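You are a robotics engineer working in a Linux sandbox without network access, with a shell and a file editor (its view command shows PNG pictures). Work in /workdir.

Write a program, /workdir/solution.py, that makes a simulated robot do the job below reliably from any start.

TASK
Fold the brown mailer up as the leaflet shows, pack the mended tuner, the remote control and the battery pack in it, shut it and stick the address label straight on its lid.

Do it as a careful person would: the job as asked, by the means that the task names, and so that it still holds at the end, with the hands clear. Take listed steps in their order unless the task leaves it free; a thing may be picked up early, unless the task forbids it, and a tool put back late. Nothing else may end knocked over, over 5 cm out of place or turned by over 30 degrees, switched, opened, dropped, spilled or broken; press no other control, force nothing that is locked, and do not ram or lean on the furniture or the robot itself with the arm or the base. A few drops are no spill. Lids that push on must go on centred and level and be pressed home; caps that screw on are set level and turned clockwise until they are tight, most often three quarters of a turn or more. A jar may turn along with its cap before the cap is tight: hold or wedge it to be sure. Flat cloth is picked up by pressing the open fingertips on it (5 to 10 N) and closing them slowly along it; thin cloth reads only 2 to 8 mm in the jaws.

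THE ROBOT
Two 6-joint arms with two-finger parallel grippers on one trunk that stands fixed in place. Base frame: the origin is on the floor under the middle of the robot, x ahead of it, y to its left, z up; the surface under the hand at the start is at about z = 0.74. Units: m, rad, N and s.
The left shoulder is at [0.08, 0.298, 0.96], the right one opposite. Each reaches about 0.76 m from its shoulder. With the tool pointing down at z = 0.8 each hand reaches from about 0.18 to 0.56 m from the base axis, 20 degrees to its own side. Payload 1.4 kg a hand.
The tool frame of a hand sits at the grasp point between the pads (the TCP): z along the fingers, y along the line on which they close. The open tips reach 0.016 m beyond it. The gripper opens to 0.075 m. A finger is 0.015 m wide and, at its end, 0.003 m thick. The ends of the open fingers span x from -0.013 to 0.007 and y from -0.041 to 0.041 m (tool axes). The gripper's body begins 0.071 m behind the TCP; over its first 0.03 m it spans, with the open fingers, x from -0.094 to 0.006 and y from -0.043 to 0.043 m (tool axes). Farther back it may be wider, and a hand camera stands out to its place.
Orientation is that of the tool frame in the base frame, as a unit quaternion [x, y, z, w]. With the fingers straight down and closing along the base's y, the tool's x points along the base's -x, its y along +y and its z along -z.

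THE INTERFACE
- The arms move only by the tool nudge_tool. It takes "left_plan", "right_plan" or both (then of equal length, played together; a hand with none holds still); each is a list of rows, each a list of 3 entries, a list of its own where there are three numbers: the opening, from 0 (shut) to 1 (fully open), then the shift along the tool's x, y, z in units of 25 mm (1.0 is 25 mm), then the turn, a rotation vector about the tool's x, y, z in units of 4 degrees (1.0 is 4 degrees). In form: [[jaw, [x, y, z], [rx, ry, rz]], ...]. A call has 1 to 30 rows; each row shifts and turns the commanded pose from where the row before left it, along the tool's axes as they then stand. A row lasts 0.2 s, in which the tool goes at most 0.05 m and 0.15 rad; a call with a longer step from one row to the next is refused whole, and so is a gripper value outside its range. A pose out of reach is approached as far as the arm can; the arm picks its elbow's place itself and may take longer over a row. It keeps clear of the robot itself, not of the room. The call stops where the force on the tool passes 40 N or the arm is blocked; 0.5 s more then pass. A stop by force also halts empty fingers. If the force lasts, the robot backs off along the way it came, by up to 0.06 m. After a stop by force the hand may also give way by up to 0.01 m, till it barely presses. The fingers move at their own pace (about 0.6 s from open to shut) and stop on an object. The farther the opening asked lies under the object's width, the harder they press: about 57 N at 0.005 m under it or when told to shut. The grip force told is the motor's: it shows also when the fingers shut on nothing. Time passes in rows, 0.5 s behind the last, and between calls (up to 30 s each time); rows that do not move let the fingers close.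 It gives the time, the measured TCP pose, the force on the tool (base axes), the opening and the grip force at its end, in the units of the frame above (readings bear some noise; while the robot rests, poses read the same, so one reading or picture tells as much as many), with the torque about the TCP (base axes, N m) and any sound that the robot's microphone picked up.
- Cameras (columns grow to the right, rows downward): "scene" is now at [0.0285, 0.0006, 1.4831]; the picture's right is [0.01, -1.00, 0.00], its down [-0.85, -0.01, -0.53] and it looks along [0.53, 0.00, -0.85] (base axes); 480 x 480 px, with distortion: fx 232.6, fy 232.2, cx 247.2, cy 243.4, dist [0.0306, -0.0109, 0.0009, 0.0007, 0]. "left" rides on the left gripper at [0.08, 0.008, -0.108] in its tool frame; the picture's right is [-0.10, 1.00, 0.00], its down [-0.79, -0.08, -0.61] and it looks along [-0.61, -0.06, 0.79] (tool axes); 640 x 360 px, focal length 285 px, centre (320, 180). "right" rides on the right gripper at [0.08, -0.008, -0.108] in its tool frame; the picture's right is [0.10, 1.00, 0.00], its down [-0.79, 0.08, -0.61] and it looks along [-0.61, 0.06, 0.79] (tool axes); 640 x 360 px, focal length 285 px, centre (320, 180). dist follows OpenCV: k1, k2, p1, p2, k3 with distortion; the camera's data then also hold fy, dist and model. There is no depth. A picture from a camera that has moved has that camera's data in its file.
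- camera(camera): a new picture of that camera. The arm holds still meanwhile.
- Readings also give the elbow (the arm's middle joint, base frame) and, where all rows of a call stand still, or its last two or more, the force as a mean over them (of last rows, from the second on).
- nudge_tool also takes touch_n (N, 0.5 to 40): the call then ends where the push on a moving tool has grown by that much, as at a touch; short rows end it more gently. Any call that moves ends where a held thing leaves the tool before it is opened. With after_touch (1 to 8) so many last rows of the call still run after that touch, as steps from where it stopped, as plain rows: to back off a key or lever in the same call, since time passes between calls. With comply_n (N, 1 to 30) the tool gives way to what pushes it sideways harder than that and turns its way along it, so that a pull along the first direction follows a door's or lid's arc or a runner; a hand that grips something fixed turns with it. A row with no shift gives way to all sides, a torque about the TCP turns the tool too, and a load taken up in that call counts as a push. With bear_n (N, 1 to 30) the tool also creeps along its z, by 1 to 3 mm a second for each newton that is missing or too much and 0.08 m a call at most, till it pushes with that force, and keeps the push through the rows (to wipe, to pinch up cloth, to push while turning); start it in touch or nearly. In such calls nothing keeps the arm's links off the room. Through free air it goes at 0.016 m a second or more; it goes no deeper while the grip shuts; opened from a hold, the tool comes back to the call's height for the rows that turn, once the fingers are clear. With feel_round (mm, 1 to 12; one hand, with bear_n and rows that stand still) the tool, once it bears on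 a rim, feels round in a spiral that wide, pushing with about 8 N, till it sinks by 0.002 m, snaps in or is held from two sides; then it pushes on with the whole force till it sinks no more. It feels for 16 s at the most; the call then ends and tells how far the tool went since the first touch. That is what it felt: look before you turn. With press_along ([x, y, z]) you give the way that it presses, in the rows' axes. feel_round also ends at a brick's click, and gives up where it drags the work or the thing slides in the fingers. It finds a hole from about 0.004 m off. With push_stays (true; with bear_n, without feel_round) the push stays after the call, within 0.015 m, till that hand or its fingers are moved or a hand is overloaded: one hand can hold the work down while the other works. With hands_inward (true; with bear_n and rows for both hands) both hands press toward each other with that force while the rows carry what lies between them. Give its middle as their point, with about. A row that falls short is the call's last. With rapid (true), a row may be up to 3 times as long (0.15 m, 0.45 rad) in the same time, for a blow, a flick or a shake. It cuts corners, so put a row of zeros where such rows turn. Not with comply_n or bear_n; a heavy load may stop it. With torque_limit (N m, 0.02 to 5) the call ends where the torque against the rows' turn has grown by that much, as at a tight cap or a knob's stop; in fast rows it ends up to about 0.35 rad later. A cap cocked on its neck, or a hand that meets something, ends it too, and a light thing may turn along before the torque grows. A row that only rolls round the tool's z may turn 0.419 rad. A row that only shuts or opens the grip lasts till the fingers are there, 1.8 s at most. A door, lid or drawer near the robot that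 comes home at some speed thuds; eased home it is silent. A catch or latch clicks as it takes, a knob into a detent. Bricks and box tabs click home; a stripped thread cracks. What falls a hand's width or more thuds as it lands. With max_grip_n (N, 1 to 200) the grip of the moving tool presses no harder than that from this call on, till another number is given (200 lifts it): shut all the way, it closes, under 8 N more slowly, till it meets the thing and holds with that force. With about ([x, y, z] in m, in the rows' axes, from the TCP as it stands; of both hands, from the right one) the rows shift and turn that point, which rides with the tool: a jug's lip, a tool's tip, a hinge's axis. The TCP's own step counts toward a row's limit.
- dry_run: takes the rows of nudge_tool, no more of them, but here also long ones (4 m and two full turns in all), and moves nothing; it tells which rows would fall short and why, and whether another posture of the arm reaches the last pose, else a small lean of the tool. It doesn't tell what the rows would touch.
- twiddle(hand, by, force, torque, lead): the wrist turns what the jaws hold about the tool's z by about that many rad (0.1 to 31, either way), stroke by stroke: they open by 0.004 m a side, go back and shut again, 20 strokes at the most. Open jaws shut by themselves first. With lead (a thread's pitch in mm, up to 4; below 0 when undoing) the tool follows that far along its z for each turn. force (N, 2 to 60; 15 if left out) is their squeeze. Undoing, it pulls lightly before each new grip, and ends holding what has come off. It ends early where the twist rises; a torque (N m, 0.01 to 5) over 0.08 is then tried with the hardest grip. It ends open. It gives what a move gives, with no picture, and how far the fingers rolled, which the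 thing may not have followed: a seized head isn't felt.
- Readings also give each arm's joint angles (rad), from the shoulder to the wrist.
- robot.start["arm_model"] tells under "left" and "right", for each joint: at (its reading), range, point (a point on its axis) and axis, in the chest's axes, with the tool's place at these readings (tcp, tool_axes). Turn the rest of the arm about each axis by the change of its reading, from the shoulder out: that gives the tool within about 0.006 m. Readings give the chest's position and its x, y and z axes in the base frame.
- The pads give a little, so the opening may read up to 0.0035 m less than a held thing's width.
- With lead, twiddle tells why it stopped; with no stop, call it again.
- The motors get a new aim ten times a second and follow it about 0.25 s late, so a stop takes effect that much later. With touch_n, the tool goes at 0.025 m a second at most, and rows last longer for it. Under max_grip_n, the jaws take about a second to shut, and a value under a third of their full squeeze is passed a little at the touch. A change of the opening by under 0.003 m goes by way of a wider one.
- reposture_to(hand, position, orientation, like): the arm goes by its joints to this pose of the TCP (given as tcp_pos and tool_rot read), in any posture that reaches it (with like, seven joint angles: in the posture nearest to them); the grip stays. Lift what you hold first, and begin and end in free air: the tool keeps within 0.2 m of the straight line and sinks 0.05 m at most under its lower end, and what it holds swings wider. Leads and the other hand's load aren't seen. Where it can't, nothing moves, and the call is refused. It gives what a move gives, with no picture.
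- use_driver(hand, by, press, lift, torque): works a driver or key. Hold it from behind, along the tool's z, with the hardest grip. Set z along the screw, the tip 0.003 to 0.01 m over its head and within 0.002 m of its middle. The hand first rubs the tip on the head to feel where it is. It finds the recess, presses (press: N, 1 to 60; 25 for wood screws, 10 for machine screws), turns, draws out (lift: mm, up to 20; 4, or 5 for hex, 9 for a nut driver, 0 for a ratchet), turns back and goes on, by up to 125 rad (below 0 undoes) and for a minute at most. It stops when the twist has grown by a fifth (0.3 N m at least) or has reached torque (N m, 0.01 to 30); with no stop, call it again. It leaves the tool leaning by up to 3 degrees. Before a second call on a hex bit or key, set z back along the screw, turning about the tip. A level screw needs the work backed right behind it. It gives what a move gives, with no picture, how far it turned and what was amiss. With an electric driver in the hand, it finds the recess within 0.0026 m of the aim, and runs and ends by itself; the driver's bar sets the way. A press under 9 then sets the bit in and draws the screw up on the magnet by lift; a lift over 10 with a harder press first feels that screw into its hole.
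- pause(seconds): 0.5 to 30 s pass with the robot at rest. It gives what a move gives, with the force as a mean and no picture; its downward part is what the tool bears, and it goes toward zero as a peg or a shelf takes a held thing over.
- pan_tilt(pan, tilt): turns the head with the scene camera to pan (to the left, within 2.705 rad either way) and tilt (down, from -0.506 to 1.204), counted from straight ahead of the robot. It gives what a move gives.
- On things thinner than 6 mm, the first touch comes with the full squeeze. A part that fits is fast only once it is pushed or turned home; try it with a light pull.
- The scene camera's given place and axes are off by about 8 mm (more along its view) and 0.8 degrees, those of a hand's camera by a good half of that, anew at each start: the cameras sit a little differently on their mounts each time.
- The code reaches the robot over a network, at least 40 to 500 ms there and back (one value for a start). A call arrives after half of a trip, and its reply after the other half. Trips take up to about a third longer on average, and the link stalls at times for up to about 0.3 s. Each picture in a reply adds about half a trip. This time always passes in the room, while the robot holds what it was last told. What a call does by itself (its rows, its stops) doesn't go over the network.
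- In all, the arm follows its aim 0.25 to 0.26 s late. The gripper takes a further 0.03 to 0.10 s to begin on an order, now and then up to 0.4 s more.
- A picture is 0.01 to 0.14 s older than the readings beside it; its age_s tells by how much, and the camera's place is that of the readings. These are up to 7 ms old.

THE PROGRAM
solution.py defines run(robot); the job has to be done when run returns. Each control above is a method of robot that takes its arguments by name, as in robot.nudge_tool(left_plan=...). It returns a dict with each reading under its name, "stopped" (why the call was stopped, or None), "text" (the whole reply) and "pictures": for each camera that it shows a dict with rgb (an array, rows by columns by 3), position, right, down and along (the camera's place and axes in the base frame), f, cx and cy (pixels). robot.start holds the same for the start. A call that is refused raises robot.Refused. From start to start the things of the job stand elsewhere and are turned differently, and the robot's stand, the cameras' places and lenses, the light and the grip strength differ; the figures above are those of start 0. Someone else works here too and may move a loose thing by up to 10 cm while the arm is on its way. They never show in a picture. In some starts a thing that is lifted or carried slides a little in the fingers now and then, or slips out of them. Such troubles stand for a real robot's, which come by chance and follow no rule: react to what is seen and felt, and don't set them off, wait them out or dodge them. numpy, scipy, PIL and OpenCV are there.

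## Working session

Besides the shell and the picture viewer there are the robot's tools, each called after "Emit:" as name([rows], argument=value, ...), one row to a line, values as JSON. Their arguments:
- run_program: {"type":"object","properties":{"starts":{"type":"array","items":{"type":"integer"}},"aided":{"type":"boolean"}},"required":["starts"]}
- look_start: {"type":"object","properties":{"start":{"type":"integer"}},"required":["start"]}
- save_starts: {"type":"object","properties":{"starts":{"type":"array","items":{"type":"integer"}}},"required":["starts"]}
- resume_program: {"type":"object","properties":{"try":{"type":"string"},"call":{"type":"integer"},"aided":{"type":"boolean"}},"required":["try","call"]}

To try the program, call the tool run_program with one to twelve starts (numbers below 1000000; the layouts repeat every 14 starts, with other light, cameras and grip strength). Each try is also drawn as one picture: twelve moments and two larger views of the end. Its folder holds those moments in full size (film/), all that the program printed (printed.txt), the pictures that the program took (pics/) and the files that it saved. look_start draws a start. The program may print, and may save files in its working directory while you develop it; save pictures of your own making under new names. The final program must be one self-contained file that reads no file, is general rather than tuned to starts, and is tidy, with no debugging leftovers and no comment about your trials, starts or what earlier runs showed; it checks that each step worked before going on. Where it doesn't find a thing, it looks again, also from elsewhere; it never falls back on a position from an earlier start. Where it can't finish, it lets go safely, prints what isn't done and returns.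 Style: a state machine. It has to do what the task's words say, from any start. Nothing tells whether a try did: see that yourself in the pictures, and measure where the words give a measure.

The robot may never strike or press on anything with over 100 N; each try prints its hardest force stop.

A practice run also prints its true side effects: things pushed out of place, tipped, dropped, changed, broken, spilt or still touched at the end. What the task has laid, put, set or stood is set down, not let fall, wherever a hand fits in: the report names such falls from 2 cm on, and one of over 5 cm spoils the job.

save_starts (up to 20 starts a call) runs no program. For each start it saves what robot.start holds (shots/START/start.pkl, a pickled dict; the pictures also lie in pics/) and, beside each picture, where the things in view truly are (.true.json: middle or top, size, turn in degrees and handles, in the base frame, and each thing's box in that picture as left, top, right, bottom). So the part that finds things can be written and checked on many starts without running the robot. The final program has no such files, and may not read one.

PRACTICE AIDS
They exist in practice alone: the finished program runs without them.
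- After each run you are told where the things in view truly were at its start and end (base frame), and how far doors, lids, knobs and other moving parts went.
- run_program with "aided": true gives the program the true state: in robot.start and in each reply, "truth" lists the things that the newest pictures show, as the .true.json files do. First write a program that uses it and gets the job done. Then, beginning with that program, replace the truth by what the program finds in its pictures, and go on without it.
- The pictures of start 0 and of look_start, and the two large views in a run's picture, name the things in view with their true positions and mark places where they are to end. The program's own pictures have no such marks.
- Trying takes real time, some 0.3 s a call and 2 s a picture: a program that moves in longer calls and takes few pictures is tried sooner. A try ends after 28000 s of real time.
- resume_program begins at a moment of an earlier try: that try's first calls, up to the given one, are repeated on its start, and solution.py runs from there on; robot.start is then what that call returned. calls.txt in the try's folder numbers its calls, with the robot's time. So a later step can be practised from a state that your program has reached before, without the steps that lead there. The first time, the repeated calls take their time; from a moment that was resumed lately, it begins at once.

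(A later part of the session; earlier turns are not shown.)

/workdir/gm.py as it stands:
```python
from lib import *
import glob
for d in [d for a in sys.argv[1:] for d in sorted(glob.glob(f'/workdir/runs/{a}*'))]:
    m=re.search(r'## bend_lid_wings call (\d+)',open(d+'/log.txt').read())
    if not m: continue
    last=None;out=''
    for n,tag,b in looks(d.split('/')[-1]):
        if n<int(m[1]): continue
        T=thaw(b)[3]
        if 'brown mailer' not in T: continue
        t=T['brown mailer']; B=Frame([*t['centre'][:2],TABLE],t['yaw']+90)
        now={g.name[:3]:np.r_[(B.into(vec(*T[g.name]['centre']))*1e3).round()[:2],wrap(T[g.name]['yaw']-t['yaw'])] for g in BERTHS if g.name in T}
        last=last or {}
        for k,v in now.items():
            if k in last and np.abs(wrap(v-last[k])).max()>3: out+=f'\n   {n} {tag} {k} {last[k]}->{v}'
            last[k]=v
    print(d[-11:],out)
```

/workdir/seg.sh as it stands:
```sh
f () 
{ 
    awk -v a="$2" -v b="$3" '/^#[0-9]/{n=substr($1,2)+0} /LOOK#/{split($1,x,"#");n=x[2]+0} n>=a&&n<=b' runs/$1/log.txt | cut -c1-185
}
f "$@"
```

```bash
cd /workdir; sed -i 's/>3: out/>float(os.environ.get("TH",3)): out/' gm.py; TH=1.5 python3 gm.py 102_start4[469] 102_start5[025]; for s in 44 46 49; do grep -E 'tuck_in\+2[03]|press_lid\+1' runs/102_start$s/log.txt | cut -c1-120; done
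```

```text
102_start44 
   525 bend_tuck+3 men [  32.   28. -180.]->[  30.   29. -180.]
   525 bend_tuck+3 rem [-32.  -0. -90.]->[-34.  -1. -90.]
   563 press_lid+5 rem [-35.  -1. -90.]->[-39.  -2. -91.]
102_start46 
   501 carry_tray+11 bat [ 26. -54.  88.]->[ 24. -54.  87.]
   544 tuck_in+13 bat [ 25. -55.  87.]->[ 23. -56.  88.]
   544 tuck_in+13 rem [-34.   4. -90.]->[-36.   3. -91.]
   559 press_lid+5 rem [-36.   3. -91.]->[-40.   1. -90.]
102_start49 
   545 lower_lid+8 men [32. 25.  1.]->[30. 25.  1.]
   555 tuck_in+13 rem [-32.   5. -89.]->[-33.   3. -89.]
102_start50 
   539 carry_tray+11 rem [-30.   4. -89.]->[-31.   2. -89.]
   582 tuck_in+13 bat [ 26. -52.  91.]->[ 24. -53.  91.]
   582 tuck_in+13 rem [-31.   3. -89.]->[-33.   2. -90.]
   597 press_lid+5 rem [-33.   2. -90.]->[-37.   3. -90.]
102_start52 
   510 carry_tray+11 men [30. 14. -1.]->[30. 12.  0.]
   542 lower_lid+8 bat [ 30. -55. -91.]->[ 28. -55. -92.]
   542 lower_lid+8 rem [-30.   4.  90.]->[-33.   5.  90.]
   552 tuck_in+13 rem [-33.   5.  90.]->[-35.   5.  89.]
   567 press_lid+5 rem [-35.   5.  89.]->[-37.   4.  89.]
102_start55 
   552 tuck_in+13 rem [-32.   2. -91.]->[-34.   2. -91.]
   567 press_lid+5 rem [-34.   2. -91.]->[-36.   2. -91.]
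#553 tuck_in+20: (403,-9)y-5 Lid=68 T=112 | le(-2,0,0)F(-1,1,6) re(-1,-4,-4)F(1,-1,3)w6.9
#556 tuck_in+23: (400,-8)y-7 Lid=74 T=98 | le(-6,7,-10)F(-3,4,1)
#557 press_lid+1: (400,-7)y-7 Lid=92 T=87 | le(3,0,-6)F(2,-1,10)
#549 tuck_in+20: (417,-15)y-7 Lid=66 T=117 | le(0,-2,2)F(-1,1,6) re(2,-5,-5)F(2,-1,1)w6.5
#552 tuck_in+23: (416,-15)y-9 Lid=71 T=100 | le(-4,2,-6)F(-3,1,2)
#553 press_lid+1: (411,-10)y-9 Lid=91 T=88 | le(-1,-1,-4)F(1,-2,9)
#560 tuck_in+20: (418,-8)y-4 Lid=66 T=115 | le(0,0,1)F(0,1,6) re(2,-4,-2)F(2,0,3)w5.9
#563 tuck_in+23: (414,-8)y-5 Lid=73 T=99 | le(-5,7,-10)F(-3,3,2)
#564 press_lid+1: (411,-6)y-6 Lid=91 T=88 | le(-1,0,-5)F(0,0,9)
```

```bash
cd /workdir; bash seg.sh 102_start47 72 79 | cut -c1-170; echo; bash seg.sh 102_start48 100 106 | cut -c1-170; echo; bash seg.sh 102_start51 608 623 | cut -c1-150; echo;  bash seg.sh 102_start55 615 641 | cut -c1-130; grep -h 'passed its limit' -B2 -A1 runs/102_start50/log.txt | cut -c1-170
```

```text
#73 pick_up+7: (380,57)y14  | le(-6,2,-17)F(-1,1,2)
#74 pick_up+8: (380,57)y14  | le(-4,2,2)F(-10,2,5)
#75 pick_up+9: (380,57)y14  | le(0,2,1)F(-4,1,3)
#76 carry+1: (380,57)y14  | le(6,-1,13)F(2,-1,-2)
   !! stopped in row 8 (left hand): the arm was blocked; the commanded pose is now the measured one
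#79 carry+1: (380,57)y14  | le(0,0,0)F(-1,0,-1)
make_room: the arms were stopped in row 8 (left hand): the arm was blocked; the commanded pose is now the measured one
## FAILED make_room
## release call 83 t 127 12:22:32

   LOOK#101 bend_wing+5 q0.36 0.4s mv(-0,3,-0) err(1,4,-0.9) lw=2/0
#102 hold_down+1: (332,98)y2  | re(-3,-3,-8)F(0,1,2)
#103 hold_down+2: (333,99)y2  | re(0,1,4)F(0,-1,5)
   !! stopped in row 7 (right hand): the arm was blocked (hand on something outside); the commanded pose is now the measured one
#106 hold_down+3: (333,99)y2  | re(0,0,0)F(1,0,2)
bend_wing: the arms were stopped in row 7 (right hand): the arm was blocked (hand on something outside); the commanded pose is now the measured one
## FAILED bend_wing
## release call 110 t 200 12:24:52

#608 lay_label+10: (455,-7)y20  | re(-2,0,-7)F(0,0,2)
#609 lay_label+11: (455,-7)y20  | re(-2,-1,-5)F(-1,0,2)
   FIND laid p left m1.24 [482. -28.] 19.3 
#612 lay_label+20: (455,-7)y20  | le(-1,-1,-3)F(-3,5,0)
#613 hold_down+1: (455,-7)y20  | le(-2,0,-5)F(0,-1,2)
#614 hold_down+2: (455,-7)y20  | le(0,-3,6)F(-2,1,5)
#615 hold_down+3: (455,-7)y20  | le(0,-2,4)F(-2,1,10)
#616 lay_label+23: (455,-7)y20  | re(1,1,-2)F(-1,1,-2)w12.2
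#617 lay_label+24: (455,-7)y20  | re(-1,-1,-4)F(3,0,-2)w12.2
#618 lay_label+25: (455,-7)y20  | re(-1,0,-1)F(0,0,-3)w12.2
#619 let_up+1: (455,-7)y20  | le(3,-2,-1)F(0,0,-2)
   !! the right forearm leant on something, up to 12 N | stopped in row 2 (right hand): the arm was blocked; the commanded pose is now the measured on
#623 lay_label+27: (455,-7)y20  | re(0,0,0)F(0,0,0)
lay_label: the arms were stopped in row 2 (right hand): the arm was blocked; the commanded pose is now the measured one
## FAILED lay_label
## release call 627 t 1049 12:48:27

#617 view_feeder+1: (416,-6)y-10  | re(-1,2,0)F(0,0,1)
   FIND addres right m1.74 [ 249. -365.] -23.0 err(-4,-1,0.0) z0.815 t0
   !! right hand out of reach, approached as far as the arm can: row 17 (row 17: the arm would meet the robot's body; short by 0.0
#621 peel_label+6: (416,-6)y-10  | re(6,1,2)F(1,0,0)
   !! right hand out of reach, approached as far as the arm can: row 1 (row 1: the arm would meet the robot's body; short by 0.013
#623 peel_label+7: (416,-6)y-10  | re(9,-3,41)F(2,1,1)
   !! right hand out of reach, approached as far as the arm can: row 3 (row 3: the arm would meet the robot's body; short by 0.016
#625 peel_label+8: (416,-6)y-10  | re(-3,15,-16)F(1,0,0)
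#626 peel_label+9: (416,-6)y-10  | re(-1,1,-1)F(0,-3,2)
#627 peel_label+11: (416,-6)y-10  | re(5,-7,5)F(-2,3,-3)
#628 peel_label+16: (416,-6)y-10  | re(3,-9,8)F(-3,1,-2)
#629 peel_label+16: (416,-6)y-10  | re(1,-12,10)F(-3,1,-1)
#630 peel_label+16: (416,-6)y-10  | re(-1,-14,11)F(-2,0,-1)
#631 peel_label+16: (416,-6)y-10  | re(-2,-17,14)F(-2,0,-1)
#632 peel_label+16: (416,-6)y-10  | re(-3,-19,16)F(-2,0,-2)
#633 peel_label+17: (416,-6)y-10  | re(-1,1,0)F(1,0,-1)
#634 peel_label+19: (416,-6)y-10  | re(-2,0,0)F(0,1,-2)
## lay_label call 634 t 1160 12:49:11
#635 lay_label+7: (416,-6)y-10  | le(0,1,-2)F(-3,3,0)
   LOOK#639 lay_label+8 q0.43 0.3s mv(1,-2,0) rw=90/103
#640 lay_label+10: (416,-6)y-10  | re(-1,0,-3)F(-1,2,2)
#641 lay_label+11: (416,-6)y-10  | re(-3,-1,-4)F(0,-2,3)
   FIND laid p left m0.02 [517. -84.] 16.4 
lay_label: the label is not in the fingers
## FAILED lay_label
## give_up call 646 t 1179 12:49:32
   FIND addres right m1.68 [ 266. -475.] -90.0 err(1,-2,0.0) z0.815 t0
#650 peel_label+6: (411,-9)y-9  | re(-2,0,-10)F(0,-2,1)
   !! stopped in row 3 (right hand): the force on the tool passed its limit at 40 N (the readings are from after the stop); the commanded pose is now the measured one
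#654 peel_label+7: (411,-9)y-9  | re(28,-5,-4)F(-5,-3,5)
```

```bash
cd /workdir; ls; wc -l src/[a-z]_*.py src/dev.py; cat build.sh; cat src/exp60.py; cat ed.py
```

```text
build.sh
clear.py
crop.py
ed.py
ends.sh
fm.py
fw.py
gd.py
gm.py
last.sh
lg.sh
lib.py
lk.py
low.py
mock.py
mont.py
old
ov.py
ow.py
pics
pv.py
reach.py
runs
scan.py
seg.sh
shots
sm.sh
solution.py
src
st.py
start0
t_cal.py
t_cal2.py
t_cal3.py
t_cal4.py
t_dry.py
t_rect.py
t_scene.py
te.py
tf.py
ti.py
tt.py
tv.py
tw.py
v
   354 src/a_motion.py
    44 src/b_cam.py
   243 src/c_blank.py
    50 src/d_mailer.py
   196 src/d_track.py
    52 src/d_wares.py
   170 src/e_bench.py
   199 src/g_walls.py
   224 src/h_sides.py
   294 src/i_goods.py
   151 src/j_lid.py
   125 src/k_label.py
   104 src/z_machine.py
   152 src/dev.py
  2358 total
cat src/[a-z]_*.py src/dev.py src/$1.py > solution.py
def run(robot):
    machine(Job(Spy(robot)),'survey',('done',))
def sub(f,a,b,n=1):
    f='/workdir/src/'+f if '/' not in f else f
    s=open(f).read(); assert s.count(a)==n,(f,a,s.count(a)); open(f,'w').write(s.replace(a,b))
```

```bash
cd /workdir; cat src/a_motion.py src/e_bench.py
```

```text
import re
from collections import Counter, namedtuple
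from contextlib import suppress

import cv2
import numpy as np
from scipy import ndimage
from scipy.optimize import least_squares
from scipy.spatial import KDTree
from scipy.spatial.transform import Rotation

# ---------------------------------------------------------------- geometry

X, Y, Z = np.eye(3)
HANDS = ("left", "right")
DOWN = np.diag([-1.0, 1.0, -1.0])
TIP = np.array([0.0, 0.0, 0.016])  # end of the fingers in the tool frame
JAW_MAX = 0.075


def vec(*v):
    return np.array(v, float)


def unit(v):
    return np.asarray(v, float) / np.linalg.norm(v)


def expm(w):
    return cv2.Rodrigues(np.asarray(w, float))[0]


def logm(R):
    return Rotation.from_matrix(R).as_rotvec()


def rot(axis, deg):
    return expm(unit(axis) * np.radians(deg))


def sind(deg):
    return np.sin(np.radians(deg))


def cosd(deg):
    return np.cos(np.radians(deg))


def wrap(deg, period=360.0):
    return (deg + period / 2) % period - period / 2


def ori(yaw=0.0, pitch=0.0, roll=0.0):
    """Fingers down, leaned by pitch toward the heading yaw, then rolled about themselves."""
    return rot(Z, yaw) @ rot(Y, -pitch) @ DOWN @ rot(Z, roll)


def corners(low, high):
    return np.stack(np.meshgrid(*zip(low, high)), -1).reshape(-1, len(low))


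def rod(a, b, radius):
    """Points that span a rod with round ends."""
    ball = radius * np.array([unit(np.subtract(way, 1)) for way in np.ndindex(3, 3, 3) if way != (1, 1, 1)])
    return np.vstack([a + ball, b + ball])


def newton_step(misses, x, size=1e-5):
    """One Gauss-Newton step toward the least squares of misses(x)."""
    r = misses(x)
    J = np.array([misses(x + size * e) - r for e in np.eye(len(x))]).T / size
    return x - np.linalg.lstsq(J, r, rcond=None)[0]


class Failed(Exception):
    """A step did not work."""


def require(condition, otherwise):
    if not condition:
        raise Failed(otherwise)


# ---------------------------------------------------------------- arms

JOINTS = [0, 1, 3, 4, 5, 6]
STIFFNESS = vec(80, 80, 80, 10, 10, 10)  # N m / rad
LAG = vec(0, 0, 0, 0.45, 0.45, 0.45)  # rows by which the wrist follows later than the arm
PLAY = np.radians([0.22, 0.09, 0.0, 0.04, 0.09, 0.08])  # by which a link trails its motor
# An arm's errors: link angles minus motor readings (6), shift of the tool (3), shift and turn of the camera's mount (6).
ERROR_GUESS = np.r_[np.radians([0.0, 0.0, 0.4, 0.0, 0.0, 0.0]), np.zeros(9)]
ERROR_SPREAD = np.r_[np.radians([0.5, 0.5, 0.5, 3.0, 3.0, 3.0]), [0.002] * 3, [0.004] * 3, [0.008] * 3]
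MIDDLE_POSTURE = vec(0.0, 0.55, 1.5, 0.9, 1.57, 0.0)
LIMIT_MARGIN = 0.10
MOST_STRAIN = vec(0.098, 0.28)  # m, rad; a hand that trails its aim by much more counts as blocked
WRIST, CAMERA = vec(-0.044, 0, -0.185), vec(0.08, 0, -0.124)  # from the fingertips, in the tool's axes
FINGER = (((0.007, 0), (-0.007, 0), (-0.04, 0.037), (-0.06, 0.051), (-0.06, 0.085), (0.007, 0.085)),  # x and depth behind the tip
          ((-0.06, 0.051), (-0.094, 0.062), (-0.094, 0.085), (-0.06, 0.085)))


def off_beam(p, R):
    """The nearest place ahead of p at which a hand's camera and wrist clear the beam that carries the arms."""
    needs = [0.15 + np.sqrt(radius ** 2 - max(0, z - 0.89) ** 2) - x
             for (x, _, z), radius in ((p + R @ CAMERA, 0.043), (p + R @ WRIST, 0.062)) if z < 0.89 + radius]
    return p + max([0, *needs]) * X


class Pose:
    """Where the fingertips are to be, the opening, and the force that they are to exert."""

    def __init__(self, p, R, jaw=0.0, push=(0, 0, 0)):
        self.p, self.R, self.jaw, self.push = np.array(p, float), R, jaw, np.array(push, float)

    def but(self, by=(0, 0, 0), jaw=None, push=(0, 0, 0)):
        return Pose(self.p + by, self.R, self.jaw if jaw is None else jaw, push)

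    def toward(self, other, s):
        return Pose(self.p + s * (other.p - self.p), self.R @ expm(s * logm(self.R.T @ other.R)),
                    self.jaw + s * (other.jaw - self.jaw), self.push + s * (other.push - self.push))


class Arm:
    def __init__(self, start, hand):
        model, chest = start["arm_model"][hand], np.array(start["chest position"])
        self.hand = hand
        self.side = 1 if hand == "left" else -1
        self.q0 = np.array(model["at"])[JOINTS]
        self.limits = np.array(model["range"])[JOINTS] + [LIMIT_MARGIN, -LIMIT_MARGIN]
        self.limits[2, 0] = 0.42  # the elbow stays bent
        self.points = np.array(model["point"])[JOINTS] + chest
        self.axes = np.array([unit(model["axis"][j]) for j in JOINTS])
        self.R0 = Rotation.from_matrix(np.array(model["tool_axes"]).T).as_matrix()
        self.p0 = np.array(model["tcp"]) + chest + self.R0 @ TIP
        self.read(start)
        self.sent, self.aim_known = Pose(self.p0 - self.R0 @ TIP, self.R0, self.width), True
        self.way = np.zeros(6)
        self.set_errors(ERROR_GUESS)
        self.miss = 0.0
        self.q_goal = self.drawn = self.q.copy()
        self.goal = Pose(*self.true_fk(self.q)[:2], self.width)

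    def read(self, reply):
        self.q = np.array(reply[self.hand + "_joint angles"])[JOINTS]
        self.width = reply[self.hand + "_gripper_width"]
        self.force = np.array(reply[self.hand + "_ft_force"])

    def aim_is_reading(self, reply):
        self.sent = Pose(reply[self.hand + "_tcp_pos"], Rotation.from_quat(reply[self.hand + "_tool_rot"]).as_matrix(), self.sent.jaw)
        self.aim_known = False

    def chain(self, q):
        """Fingertip place and tool axes, and a point and the direction of each joint's axis."""
        R, t = np.eye(3), np.zeros(3)
        points, axes = np.zeros((6, 3)), np.zeros((6, 3))
        for i in range(6):
            points[i], axes[i] = R @ self.points[i] + t, R @ self.axes[i]
            R = R @ expm(self.axes[i] * (q[i] - self.q0[i]))
            t = points[i] - R @ self.points[i]
        return R @ self.p0 + t, R @ self.R0, points, axes

    def fk(self, q):
        """Fingertip place, tool axes and Jacobian as the robot itself reckons them."""
        p, R, points, axes = self.chain(q)
        a, r = axes.T, (p - points).T
        return p, R, np.concatenate([a[[1, 2, 0]] * r[[2, 0, 1]] - a[[2, 0, 1]] * r[[1, 2, 0]], a])

    def set_errors(self, errors):
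        self.errors, self.offset, self.mount = errors, errors[:6], errors[9:]
        self.shift = errors[6:9] + self.fk(MIDDLE_POSTURE)[0] - self.fk(MIDDLE_POSTURE + self.offset)[0]

    def true_fk(self, q):
        p, R, J = self.fk(q + self.offset)
        return p + self.shift, R, J

    def solve(self, p, R, q=None):
        """Joint readings that bring the fingertips to a pose, and by how much they miss it."""
        q = (self.q_goal if q is None else q).copy()
        weight = vec(1, 1, 1, 0.1, 0.1, 0.1)
        for _ in range(60):
            pc, Rc, J = self.true_fk(q)
            e = weight * np.r_[p - pc, logm(R @ Rc.T)]
            J = weight[:, None] * J
            dq = np.linalg.solve(J.T @ J + 2e-5 * np.eye(6), J.T @ e)
            stuck = ((q <= self.limits[:, 0]) & (dq < 0)) | ((q >= self.limits[:, 1]) & (dq > 0))
            if stuck.any():
                J[:, stuck] = 0
                dq = np.linalg.solve(J.T @ J + 2e-5 * np.eye(6), J.T @ e)
            if np.abs(dq).max() < 1e-4:
                break
            q = np.clip(q + dq * min(1.0, 0.3 / np.abs(dq).max()), *self.limits.T)
        return q, np.linalg.norm(e)

    def reaches(self, pose):
        """Whether the hand can take a pose, clear of the beam that carries the arms."""
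        wrist, camera = pose.p + pose.R @ WRIST, pose.p + pose.R @ CAMERA
        return wrist[0] > 0.215 and camera[0] > 0.19 and self.solve(pose.p, pose.R, self.facing(pose.p))[1] < 0.001

    def by_joints(self, pose):
        """A way to a pose on which the joints turn evenly, so that it stays within reach, and the hand does not sink."""
        last, lowest = self.solve(pose.p, pose.R, self.facing(pose.p))[0], min(self.goal.p[2], pose.p[2])
        way = [Pose(*self.true_fk(q)[:2], pose.jaw) for q in np.linspace(self.q_goal, last, 12)]
        return [step.but(max(0, lowest - step.p[2]) * Z) for step in way]

    def facing(self, p):
        """The middle posture, turned toward a point."""
        return MIDDLE_POSTURE + np.radians([self.bearing(p), 0, 0, 0, 0, 0])

    def bearing(self, p):
        return np.degrees(np.arctan2(p[1] - self.points[0, 1], p[0] - self.points[0, 0]))

    def friction(self, q):
        """How far each joint trails its aim (rad); the shoulder's share grows with its load."""
        shoulder = np.clip(0.0165 + 0.016 * np.sin(q[1]), 0.010, 0.031)
        return vec(0.005, shoulder, 0.0175, 0.015, 0.0125, 0.0125) + PLAY

    @property
    def now(self):
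        return Pose(*self.true_fk(self.q - PLAY * self.way)[:2], self.goal.jaw)

    def parts(self):
        """The arm as it stands, as convex clouds of points."""
        p, R, points, axes = self.chain(self.q + self.offset)
        wrist = p + R @ WRIST
        shoulder, elbow, forearm = [point + axes[3] * (axes[3] @ (wrist - point)) for point in points[1:4]]
        hand = [[(x, s * (self.width / 2 + thick), -d) for x, d in profile for thick in (0, 0.003 + 0.28 * d)] for s in (1, -1) for profile in FINGER]
        hand += [corners((-0.096, -0.05, -0.125), (0.008, 0.05, -0.075)), rod(WRIST, vec(-0.044, 0, -0.13), 0.036),
                 rod(vec(-0.02, 0, -0.138), CAMERA, 0.014), rod(CAMERA, CAMERA + [0.01, 0, -0.015], 0.028)]
        parts = [p + np.array(part) @ R.T for part in hand]
        parts += [rod(wrist, wrist + self.side * 0.07 * axes[4], 0.042), rod(wrist, forearm, 0.048), rod(forearm, elbow, 0.05), rod(elbow, shoulder, 0.06)]
        return [part + self.shift for part in parts]

    def aims(self, poses, lead):
        """Aims for a run of poses; each joint's aim leads by its friction and by the push asked for."""
        aims = []
        if not self.goal.push.any():
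            self.drawn = self.q - PLAY * self.way
        for pose in poses:
            q, miss = self.solve(pose.p, pose.R)
            self.miss = max(self.miss, miss)
            J = self.fk(q)[2]
            give = J[:3].T @ pose.push / STIFFNESS
            give /= max(1.0, *np.linalg.norm((J @ give).reshape(2, 3), axis=1) / MOST_STRAIN)
            change = q + 0.2 * give - self.drawn
            moving = np.abs(change) > 0.002
            self.way = np.where(moving, np.sign(change), self.way)
            self.drawn = self.drawn + change * moving
            aim = np.clip(q + lead * self.way * self.friction(q) + give + LAG * (q - self.q_goal), *(self.limits + [-0.03, 0.03]).T)
            p, R, _ = self.fk(aim)
            aims.append(Pose(off_beam(p, R) - R @ TIP, R, pose.jaw))
            self.q_goal, self.goal = q, pose
        return aims

    def row(self, aim):
        shift = self.sent.R.T @ (aim.p - self.sent.p)
        turn = np.degrees(logm(self.sent.R.T @ aim.R))
        self.sent = aim
        return [float(np.clip(aim.jaw / JAW_MAX, 0, 1)), (shift / 0.025).tolist(), (turn / 4).tolist()]


def between(first, keys, shift, turn, load=np.inf):
    """Fills in steps between keys, each {arm: Pose}, so that none is longer than the bounds."""
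    last, steps = dict(first), []
    for key in keys:
        n = 1
        for arm, pose in key.items():
            was = last[arm]
            size = max(np.linalg.norm(pose.p - was.p) / shift, np.linalg.norm(logm(was.R.T @ pose.R)) / turn,
                       np.linalg.norm(pose.push - was.push) / load)
            n = max(n, int(np.ceil(size - 1e-6)))
        steps += [{arm: was.toward(key.get(arm, was), i / n) for arm, was in last.items()} for i in range(1, n + 1)]
        last.update(key)
    return steps


class Body:
    def __init__(self, robot):
        self.robot = robot
        self.arms = {hand: Arm(robot.start, hand) for hand in HANDS}
        self.left, self.right = self.arms["left"], self.arms["right"]
        self.both = (self.left, self.right)
        self.reply = robot.start
        self.clicks, self.still = 0, False

    def other(self, arm):
        return self.right if arm is self.left else self.left

    def take(self, reply):
        self.reply = reply
        self.clicks += sum(line.count("click") for line in reply["text"].splitlines() if line.startswith("heard"))
        for arm in self.both:
            arm.read(reply)
            if "commanded pose is now the measured one" in reply["text"] or arm.hand + " hand out of reach" in reply["text"]:
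                arm.aim_is_reading(reply)

    def agree_on_aims(self):
        """After a stop or a row that fell short the robot's aim is known only roughly, so it is set anew."""
        for arm in self.both:
            if not arm.aim_known:
                with suppress(self.robot.Refused):
                    reply = self.robot.reposture_to(hand=arm.hand, position=arm.sent.p.tolist(), like=self.reply[arm.hand + "_joint angles"],
                                                    orientation=Rotation.from_matrix(arm.sent.R).as_quat().tolist())
                    arm.aim_known = True
                    self.take(reply)

    def move(self, *keys, speed=0.12, rest=1, lead=1.0, **options):
        """Goes through keys, each {arm: Pose}; the arms of one key arrive together."""
        arms = [arm for arm in self.arms.values() if any(arm in key for key in keys)]
        steps = between({arm: arm.goal for arm in arms}, keys, 0.2 * speed, min(0.1, 0.02 + speed), min(2.5, 40 * speed))
        steps += steps[-1:] * rest
        for i in range(0, len(steps), 26):
            aims = zip(*[arm.aims([step[arm] for step in steps[i:i + 26]], lead) for arm in arms])
            self.play([dict(zip(arms, aim)) for aim in aims], options)

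    def settle(self):
        """Waits till the arms have stopped swinging."""
        for _ in range(5):
            if self.still:
                return
            before = [arm.q for arm in self.both]
            self.take(self.robot.pause(seconds=0.5))
            self.still = np.allclose(before, [arm.q for arm in self.both], atol=0.0065)

    def catch_up(self, arms, within=0.004):
        """Hands that friction has held back pull harder, till they are level with their goals."""
        for _ in range(3):
            behind = {arm: (arm.goal.p - arm.now.p) * [1, 1, 0] for arm in arms}
            if max(np.linalg.norm(lag) for lag in behind.values()) < within:
                return
            self.move({arm: arm.goal.but(push=arm.goal.push + np.clip(170 * lag, -3, 3)) for arm, lag in behind.items()}, speed=0.03)

    def grip(self, arms, jaw, force=200, rest=3):
        """Sets the opening of some hands, which otherwise go on as they are."""
        self.move({arm: arm.goal.but(jaw=jaw, push=arm.goal.push) for arm in arms}, rest=rest, max_grip_n=force)

    def play(self, aims, options):
        """Sends aims as rows. Goes on gently after the fingers have lost touch, and once after a jolt; any other stop fails the step."""
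        self.still, jolts = False, 0
        while aims:
            before = {arm: arm.sent for arm in self.both}
            aims = between({arm: arm.sent for arm in aims[0]}, aims, 0.049, 0.148)
            plans = {arm.hand + "_plan": [arm.row(aim[arm]) for aim in aims[:30]] for arm in aims[0]}
            self.take(self.robot.nudge_tool(**plans, **options))
            stopped, stop = self.reply["stopped"], re.search(r"stopped in row (\d+).*(left the tool|passed its limit)", self.reply["text"])
            self.agree_on_aims()
            jolts += bool(stop) and stop[2] != "left the tool"
            if stop and jolts < 2:
                aims = [{**before, **aim} for aim in aims[int(stop[1]) - 1:]]
                aims[:1] = between({arm: arm.sent.but(jaw=aim.jaw) for arm, aim in aims[0].items()}, aims[:1], 0.007, 0.06)
            elif stopped:
                for arm in self.both:
                    arm.q_goal, arm.goal = arm.q.copy(), arm.now
                raise Failed(f"the arms were {stopped}")
            else:
                aims = aims[30:]


# ---------------------------------------------------------------- working at the mailer

TABLE = 0.74
WINGS = LEFT_WING, RIGHT_WING = ("wing", 1), ("wing", -1)


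class Bench(Body):
    def __init__(self, robot):
        super().__init__(robot)
        self.head, self.box, self.folds = None, None, dict.fromkeys(PANELS, 0.0)
        self.fast = {}  # the folds that can no longer move
        self.visits, self.failures = Counter(), Counter()  # by state

    def parked(self, arm):
        return Pose([0.25, arm.side * 0.5, 0.95], ori(arm.side * 25), JAW_MAX)

    def park(self):
        self.move({arm: self.parked(arm) for arm in self.both}, speed=0.2)

    def look(self, arm=None):
        """A picture from a hand or from the head, with the robot's own parts marked."""
        self.settle()
        name = arm.hand if arm else "scene"
        picture = self.robot.camera(camera=name)["pictures"][name]
        view = HandView(picture, arm) if arm else View(picture)
        if self.head and not arm:
            view.p, view.R = self.head
        grey = view.rgb[..., 0] < 1.5 * view.rgb[..., 2] + 10
        view.robot = grown(silhouette(view, [SLAB] + self.left.parts() + self.right.parts()), 8 if arm else 3) & grey
        return view

    def viewpoint(self, arm, target, turn, pitch, roll, distance):
        """A pose in which the hand's camera looks at a point, pitched no further than the arm needs."""
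        for more in range(0, 60, 5):
            R = ori(arm.bearing(target) + arm.side * turn, pitch + more, arm.side * roll)
            pose = Pose(target - R @ (CAMERA + distance * unit([-0.61, 0, 0.79])), R, JAW_MAX)
            pose.p += [max(0, 0.2 - (pose.p + R @ CAMERA)[0], 0.22 - (pose.p + R @ WRIST)[0]), 0, max(0, target[2] + 0.05 - pose.p[2])]
            if arm.reaches(pose):
                break
        return pose

    def find_blank(self):
        """The head looks for the flat blank; gives its picture."""
        self.park()
        for pan, tilt in ((0.0, 1.05), (0.15, 1.15), (-0.15, 0.95)):
            self.take(self.robot.pan_tilt(pan=pan, tilt=tilt))
            self.head, self.still = None, False
            view = self.look()
            self.box = match_creases(view, Frame([0.35, 0, TABLE], 0), 0.2, np.arange(-50, 51, 2))[0]
            if read_blank(view, self.box):
                return view
        raise Failed("the flat mailer is not to be seen")

    def measure_arms(self):
        """Each hand's camera looks at the blank from several sides, which tells where the fingers truly are."""
        read, tips = [], {}
        for arm in self.both:
            views, nearer = [], min(0, 0.4 * arm.side * self.box.o[1]) * vec(1, -arm.side, 0)
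            for u, v, *outlook in ((0.0, 0.0, 15, -15, -10, 0.26), (0.01, 0.03, -25, 5, 20, 0.22), (0.03, 0.0, 5, -10, 70, 0.22),
                                   (0.0, -0.05, 5, 20, 0, 0.23), (0.11, 0.02, 25, 0, -20, 0.24), (0.02, 0.08, 30, -10, -40, 0.21)):
                self.move({arm: self.viewpoint(arm, self.box.out([u, arm.side * v, 0]) + nearer, *outlook)}, speed=0.18)
                views.append(self.look(arm))
                if read_blank(views[-1], self.box):
                    read.append(views[-1])
                    self.box = fit_arms([view for view in read if view.arm is arm], self.box, {})
            tips[arm] = find_fingertips(views)
            self.move({arm: arm.goal.but(by=0.08 * Z)}, {arm: self.parked(arm)}, speed=0.2)
        require(read, "the hands' cameras do not find the mailer")
        self.box = fit_arms(read, self.box, tips)
        agreeing = [view.arm for view in read if np.median(np.abs(line_misses(view, self.box, view.seen))) < 3]
        require(min(map(agreeing.count, self.both)) >= 5, "the hands' pictures of the mailer do not agree")

    def measure_head(self, earlier):
        """Places the head's camera by the blank, which must not have moved since an earlier picture; gives the new one."""
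        view = self.look()
        require(read_blank(view, self.box) and np.median(np.abs(line_misses(view, self.box, earlier.seen))) < 0.6,
                "the mailer moved while the arms were measured")
        self.head = view.p, view.R
        return view

    def match_mailer(self, reach, guesses):
        """All cameras look where the mailer lies and how its panels stand, searching from guessed folds by {panel: degrees either way}."""
        views = [self.look(arm) for arm in (*self.both, None)]
        reach = {panel: deg for panel, deg in reach.items() if panel not in self.fast}
        frame, folds, fit = max((track_mailer(views, self.box, {**guess, **self.fast}, reach) for guess in guesses), key=lambda found: found[2])
        require(fit > 0.2, "the mailer does not look as it should")
        self.box = frame
        self.folds.update({panel: folds[panel] for panel in ("lid", "tuck", *WINGS, *reach)} | self.fast)

    def locate(self, *loose, within=0.05):
        """Looks at the mailer; the loose panels may stand well off where they are expected."""
        before = self.box
        self.match_mailer({"back": 6} | {panel: {"back": 12, "front": 12, "lid": 18}.get(panel, 32) for panel in loose}, [self.folds])
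        require(np.linalg.norm(self.box.o - before.o) < within, "the mailer has moved")

    # -- poses and small skills

    def at(self, p, R, jaw=0.0, push=(0, 0, 0), finger=0):
        """A pose given in the mailer's axes; with finger 1 or -1, p is the place of that fingertip."""
        R = self.box.R @ R
        return Pose(self.box.out(p) - finger * jaw / 2 * R[:, 1], R, jaw, self.box.R @ vec(*push))

    def on(self, panel, folds, p, R, jaw=0.0, push=(0, 0, 0), finger=0):
        """A pose given on the flat blank, carried along with a panel."""
        turn, shift = placement(panel, folds)
        return self.at(turn @ vec(*p) + shift, turn @ R, jaw, turn @ vec(*push), finger)

    def hold_down(self, arm, pose, force):
        self.move({arm: pose.but(0.012 * Z)}, speed=0.15)
        self.move({arm: pose}, speed=0.025)
        self.move({arm: pose.but(push=-force * Z)})

    def let_up(self, arm, height=0.03):
        self.move({arm: arm.goal.but()}, {arm: arm.goal.but(height * Z)})

    def let_go(self, arms, jaw):
        """Hands ease off where they are and open."""
        self.move({arm: arm.now for arm in arms}, lead=0)
        self.move({arm: arm.goal.but(jaw=jaw) for arm in arms}, rest=3, lead=0, max_grip_n=200)

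    def lies_at(self, goal, distance=0.012, angle=4):
        return np.linalg.norm(goal.o - self.box.o) < distance and abs(goal.yaw - self.box.yaw) < angle

    def slide(self, arms, goal):
        """Hands that have hold of the mailer slide it to a frame."""
        start = self.box
        grips = {arm: (start.into(arm.goal.p), start.R.T @ arm.goal.R, arm.goal.jaw) for arm in arms}
        keys = []
        for share in np.linspace(0.2, 1, 5):
            self.box = start.toward(goal, share)
            keys.append({arm: self.at(*grip) for arm, grip in grips.items()})
        self.move(*keys, speed=0.07)

    def slide_home(self, arm, goal):
        """A hand that has hold of the mailer slides it till it is seen to lie at a frame."""
        for _ in range(3):
            if self.lies_at(goal):
                return
            self.slide([arm], goal)
            self.locate()

    def bear_on(self, arm, force):
        """A hand that has hold of the mailer presses it on the table."""
        self.move({arm: arm.goal.but(push=-0.6 * force * Z)}, speed=0.04)
        self.move({arm: arm.goal.but(arm.now.p - arm.goal.p, push=-force * Z)})

    def drag(self, goal, u, v, z):
        """Both hands press on the mailer, one each side of its middle, and slide it to a frame."""
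        def spot(arm, share):
            return self.box.toward(goal, share).out([u, arm.side * v, z])

        def hands(share, up=0.0, down=0.0, pull=0.0):
            return {arm: Pose(spot(arm, share) + up * Z, ori(-arm.side * 60, 24), 0.0,
                              pull * unit(spot(arm, share + 0.01) - spot(arm, share)) - down * Z) for arm in self.both}

        for _ in range(3):
            if self.lies_at(goal):
                return
            self.move(hands(0, 0.06), speed=0.2)
            self.locate()
            self.move(hands(0, 0.012))
            self.move(hands(0), hands(0, down=4), speed=0.025)
            self.move(*[hands(share, down=4, pull=2) for share in np.linspace(0, 1, 6)], speed=0.06)
            self.catch_up(self.both)
            self.move(hands(1), hands(1, 0.07))
            self.box = goal
            self.locate(within=0.2)
        require(self.lies_at(goal, 0.02, 7), "the mailer could not be slid into place")
```

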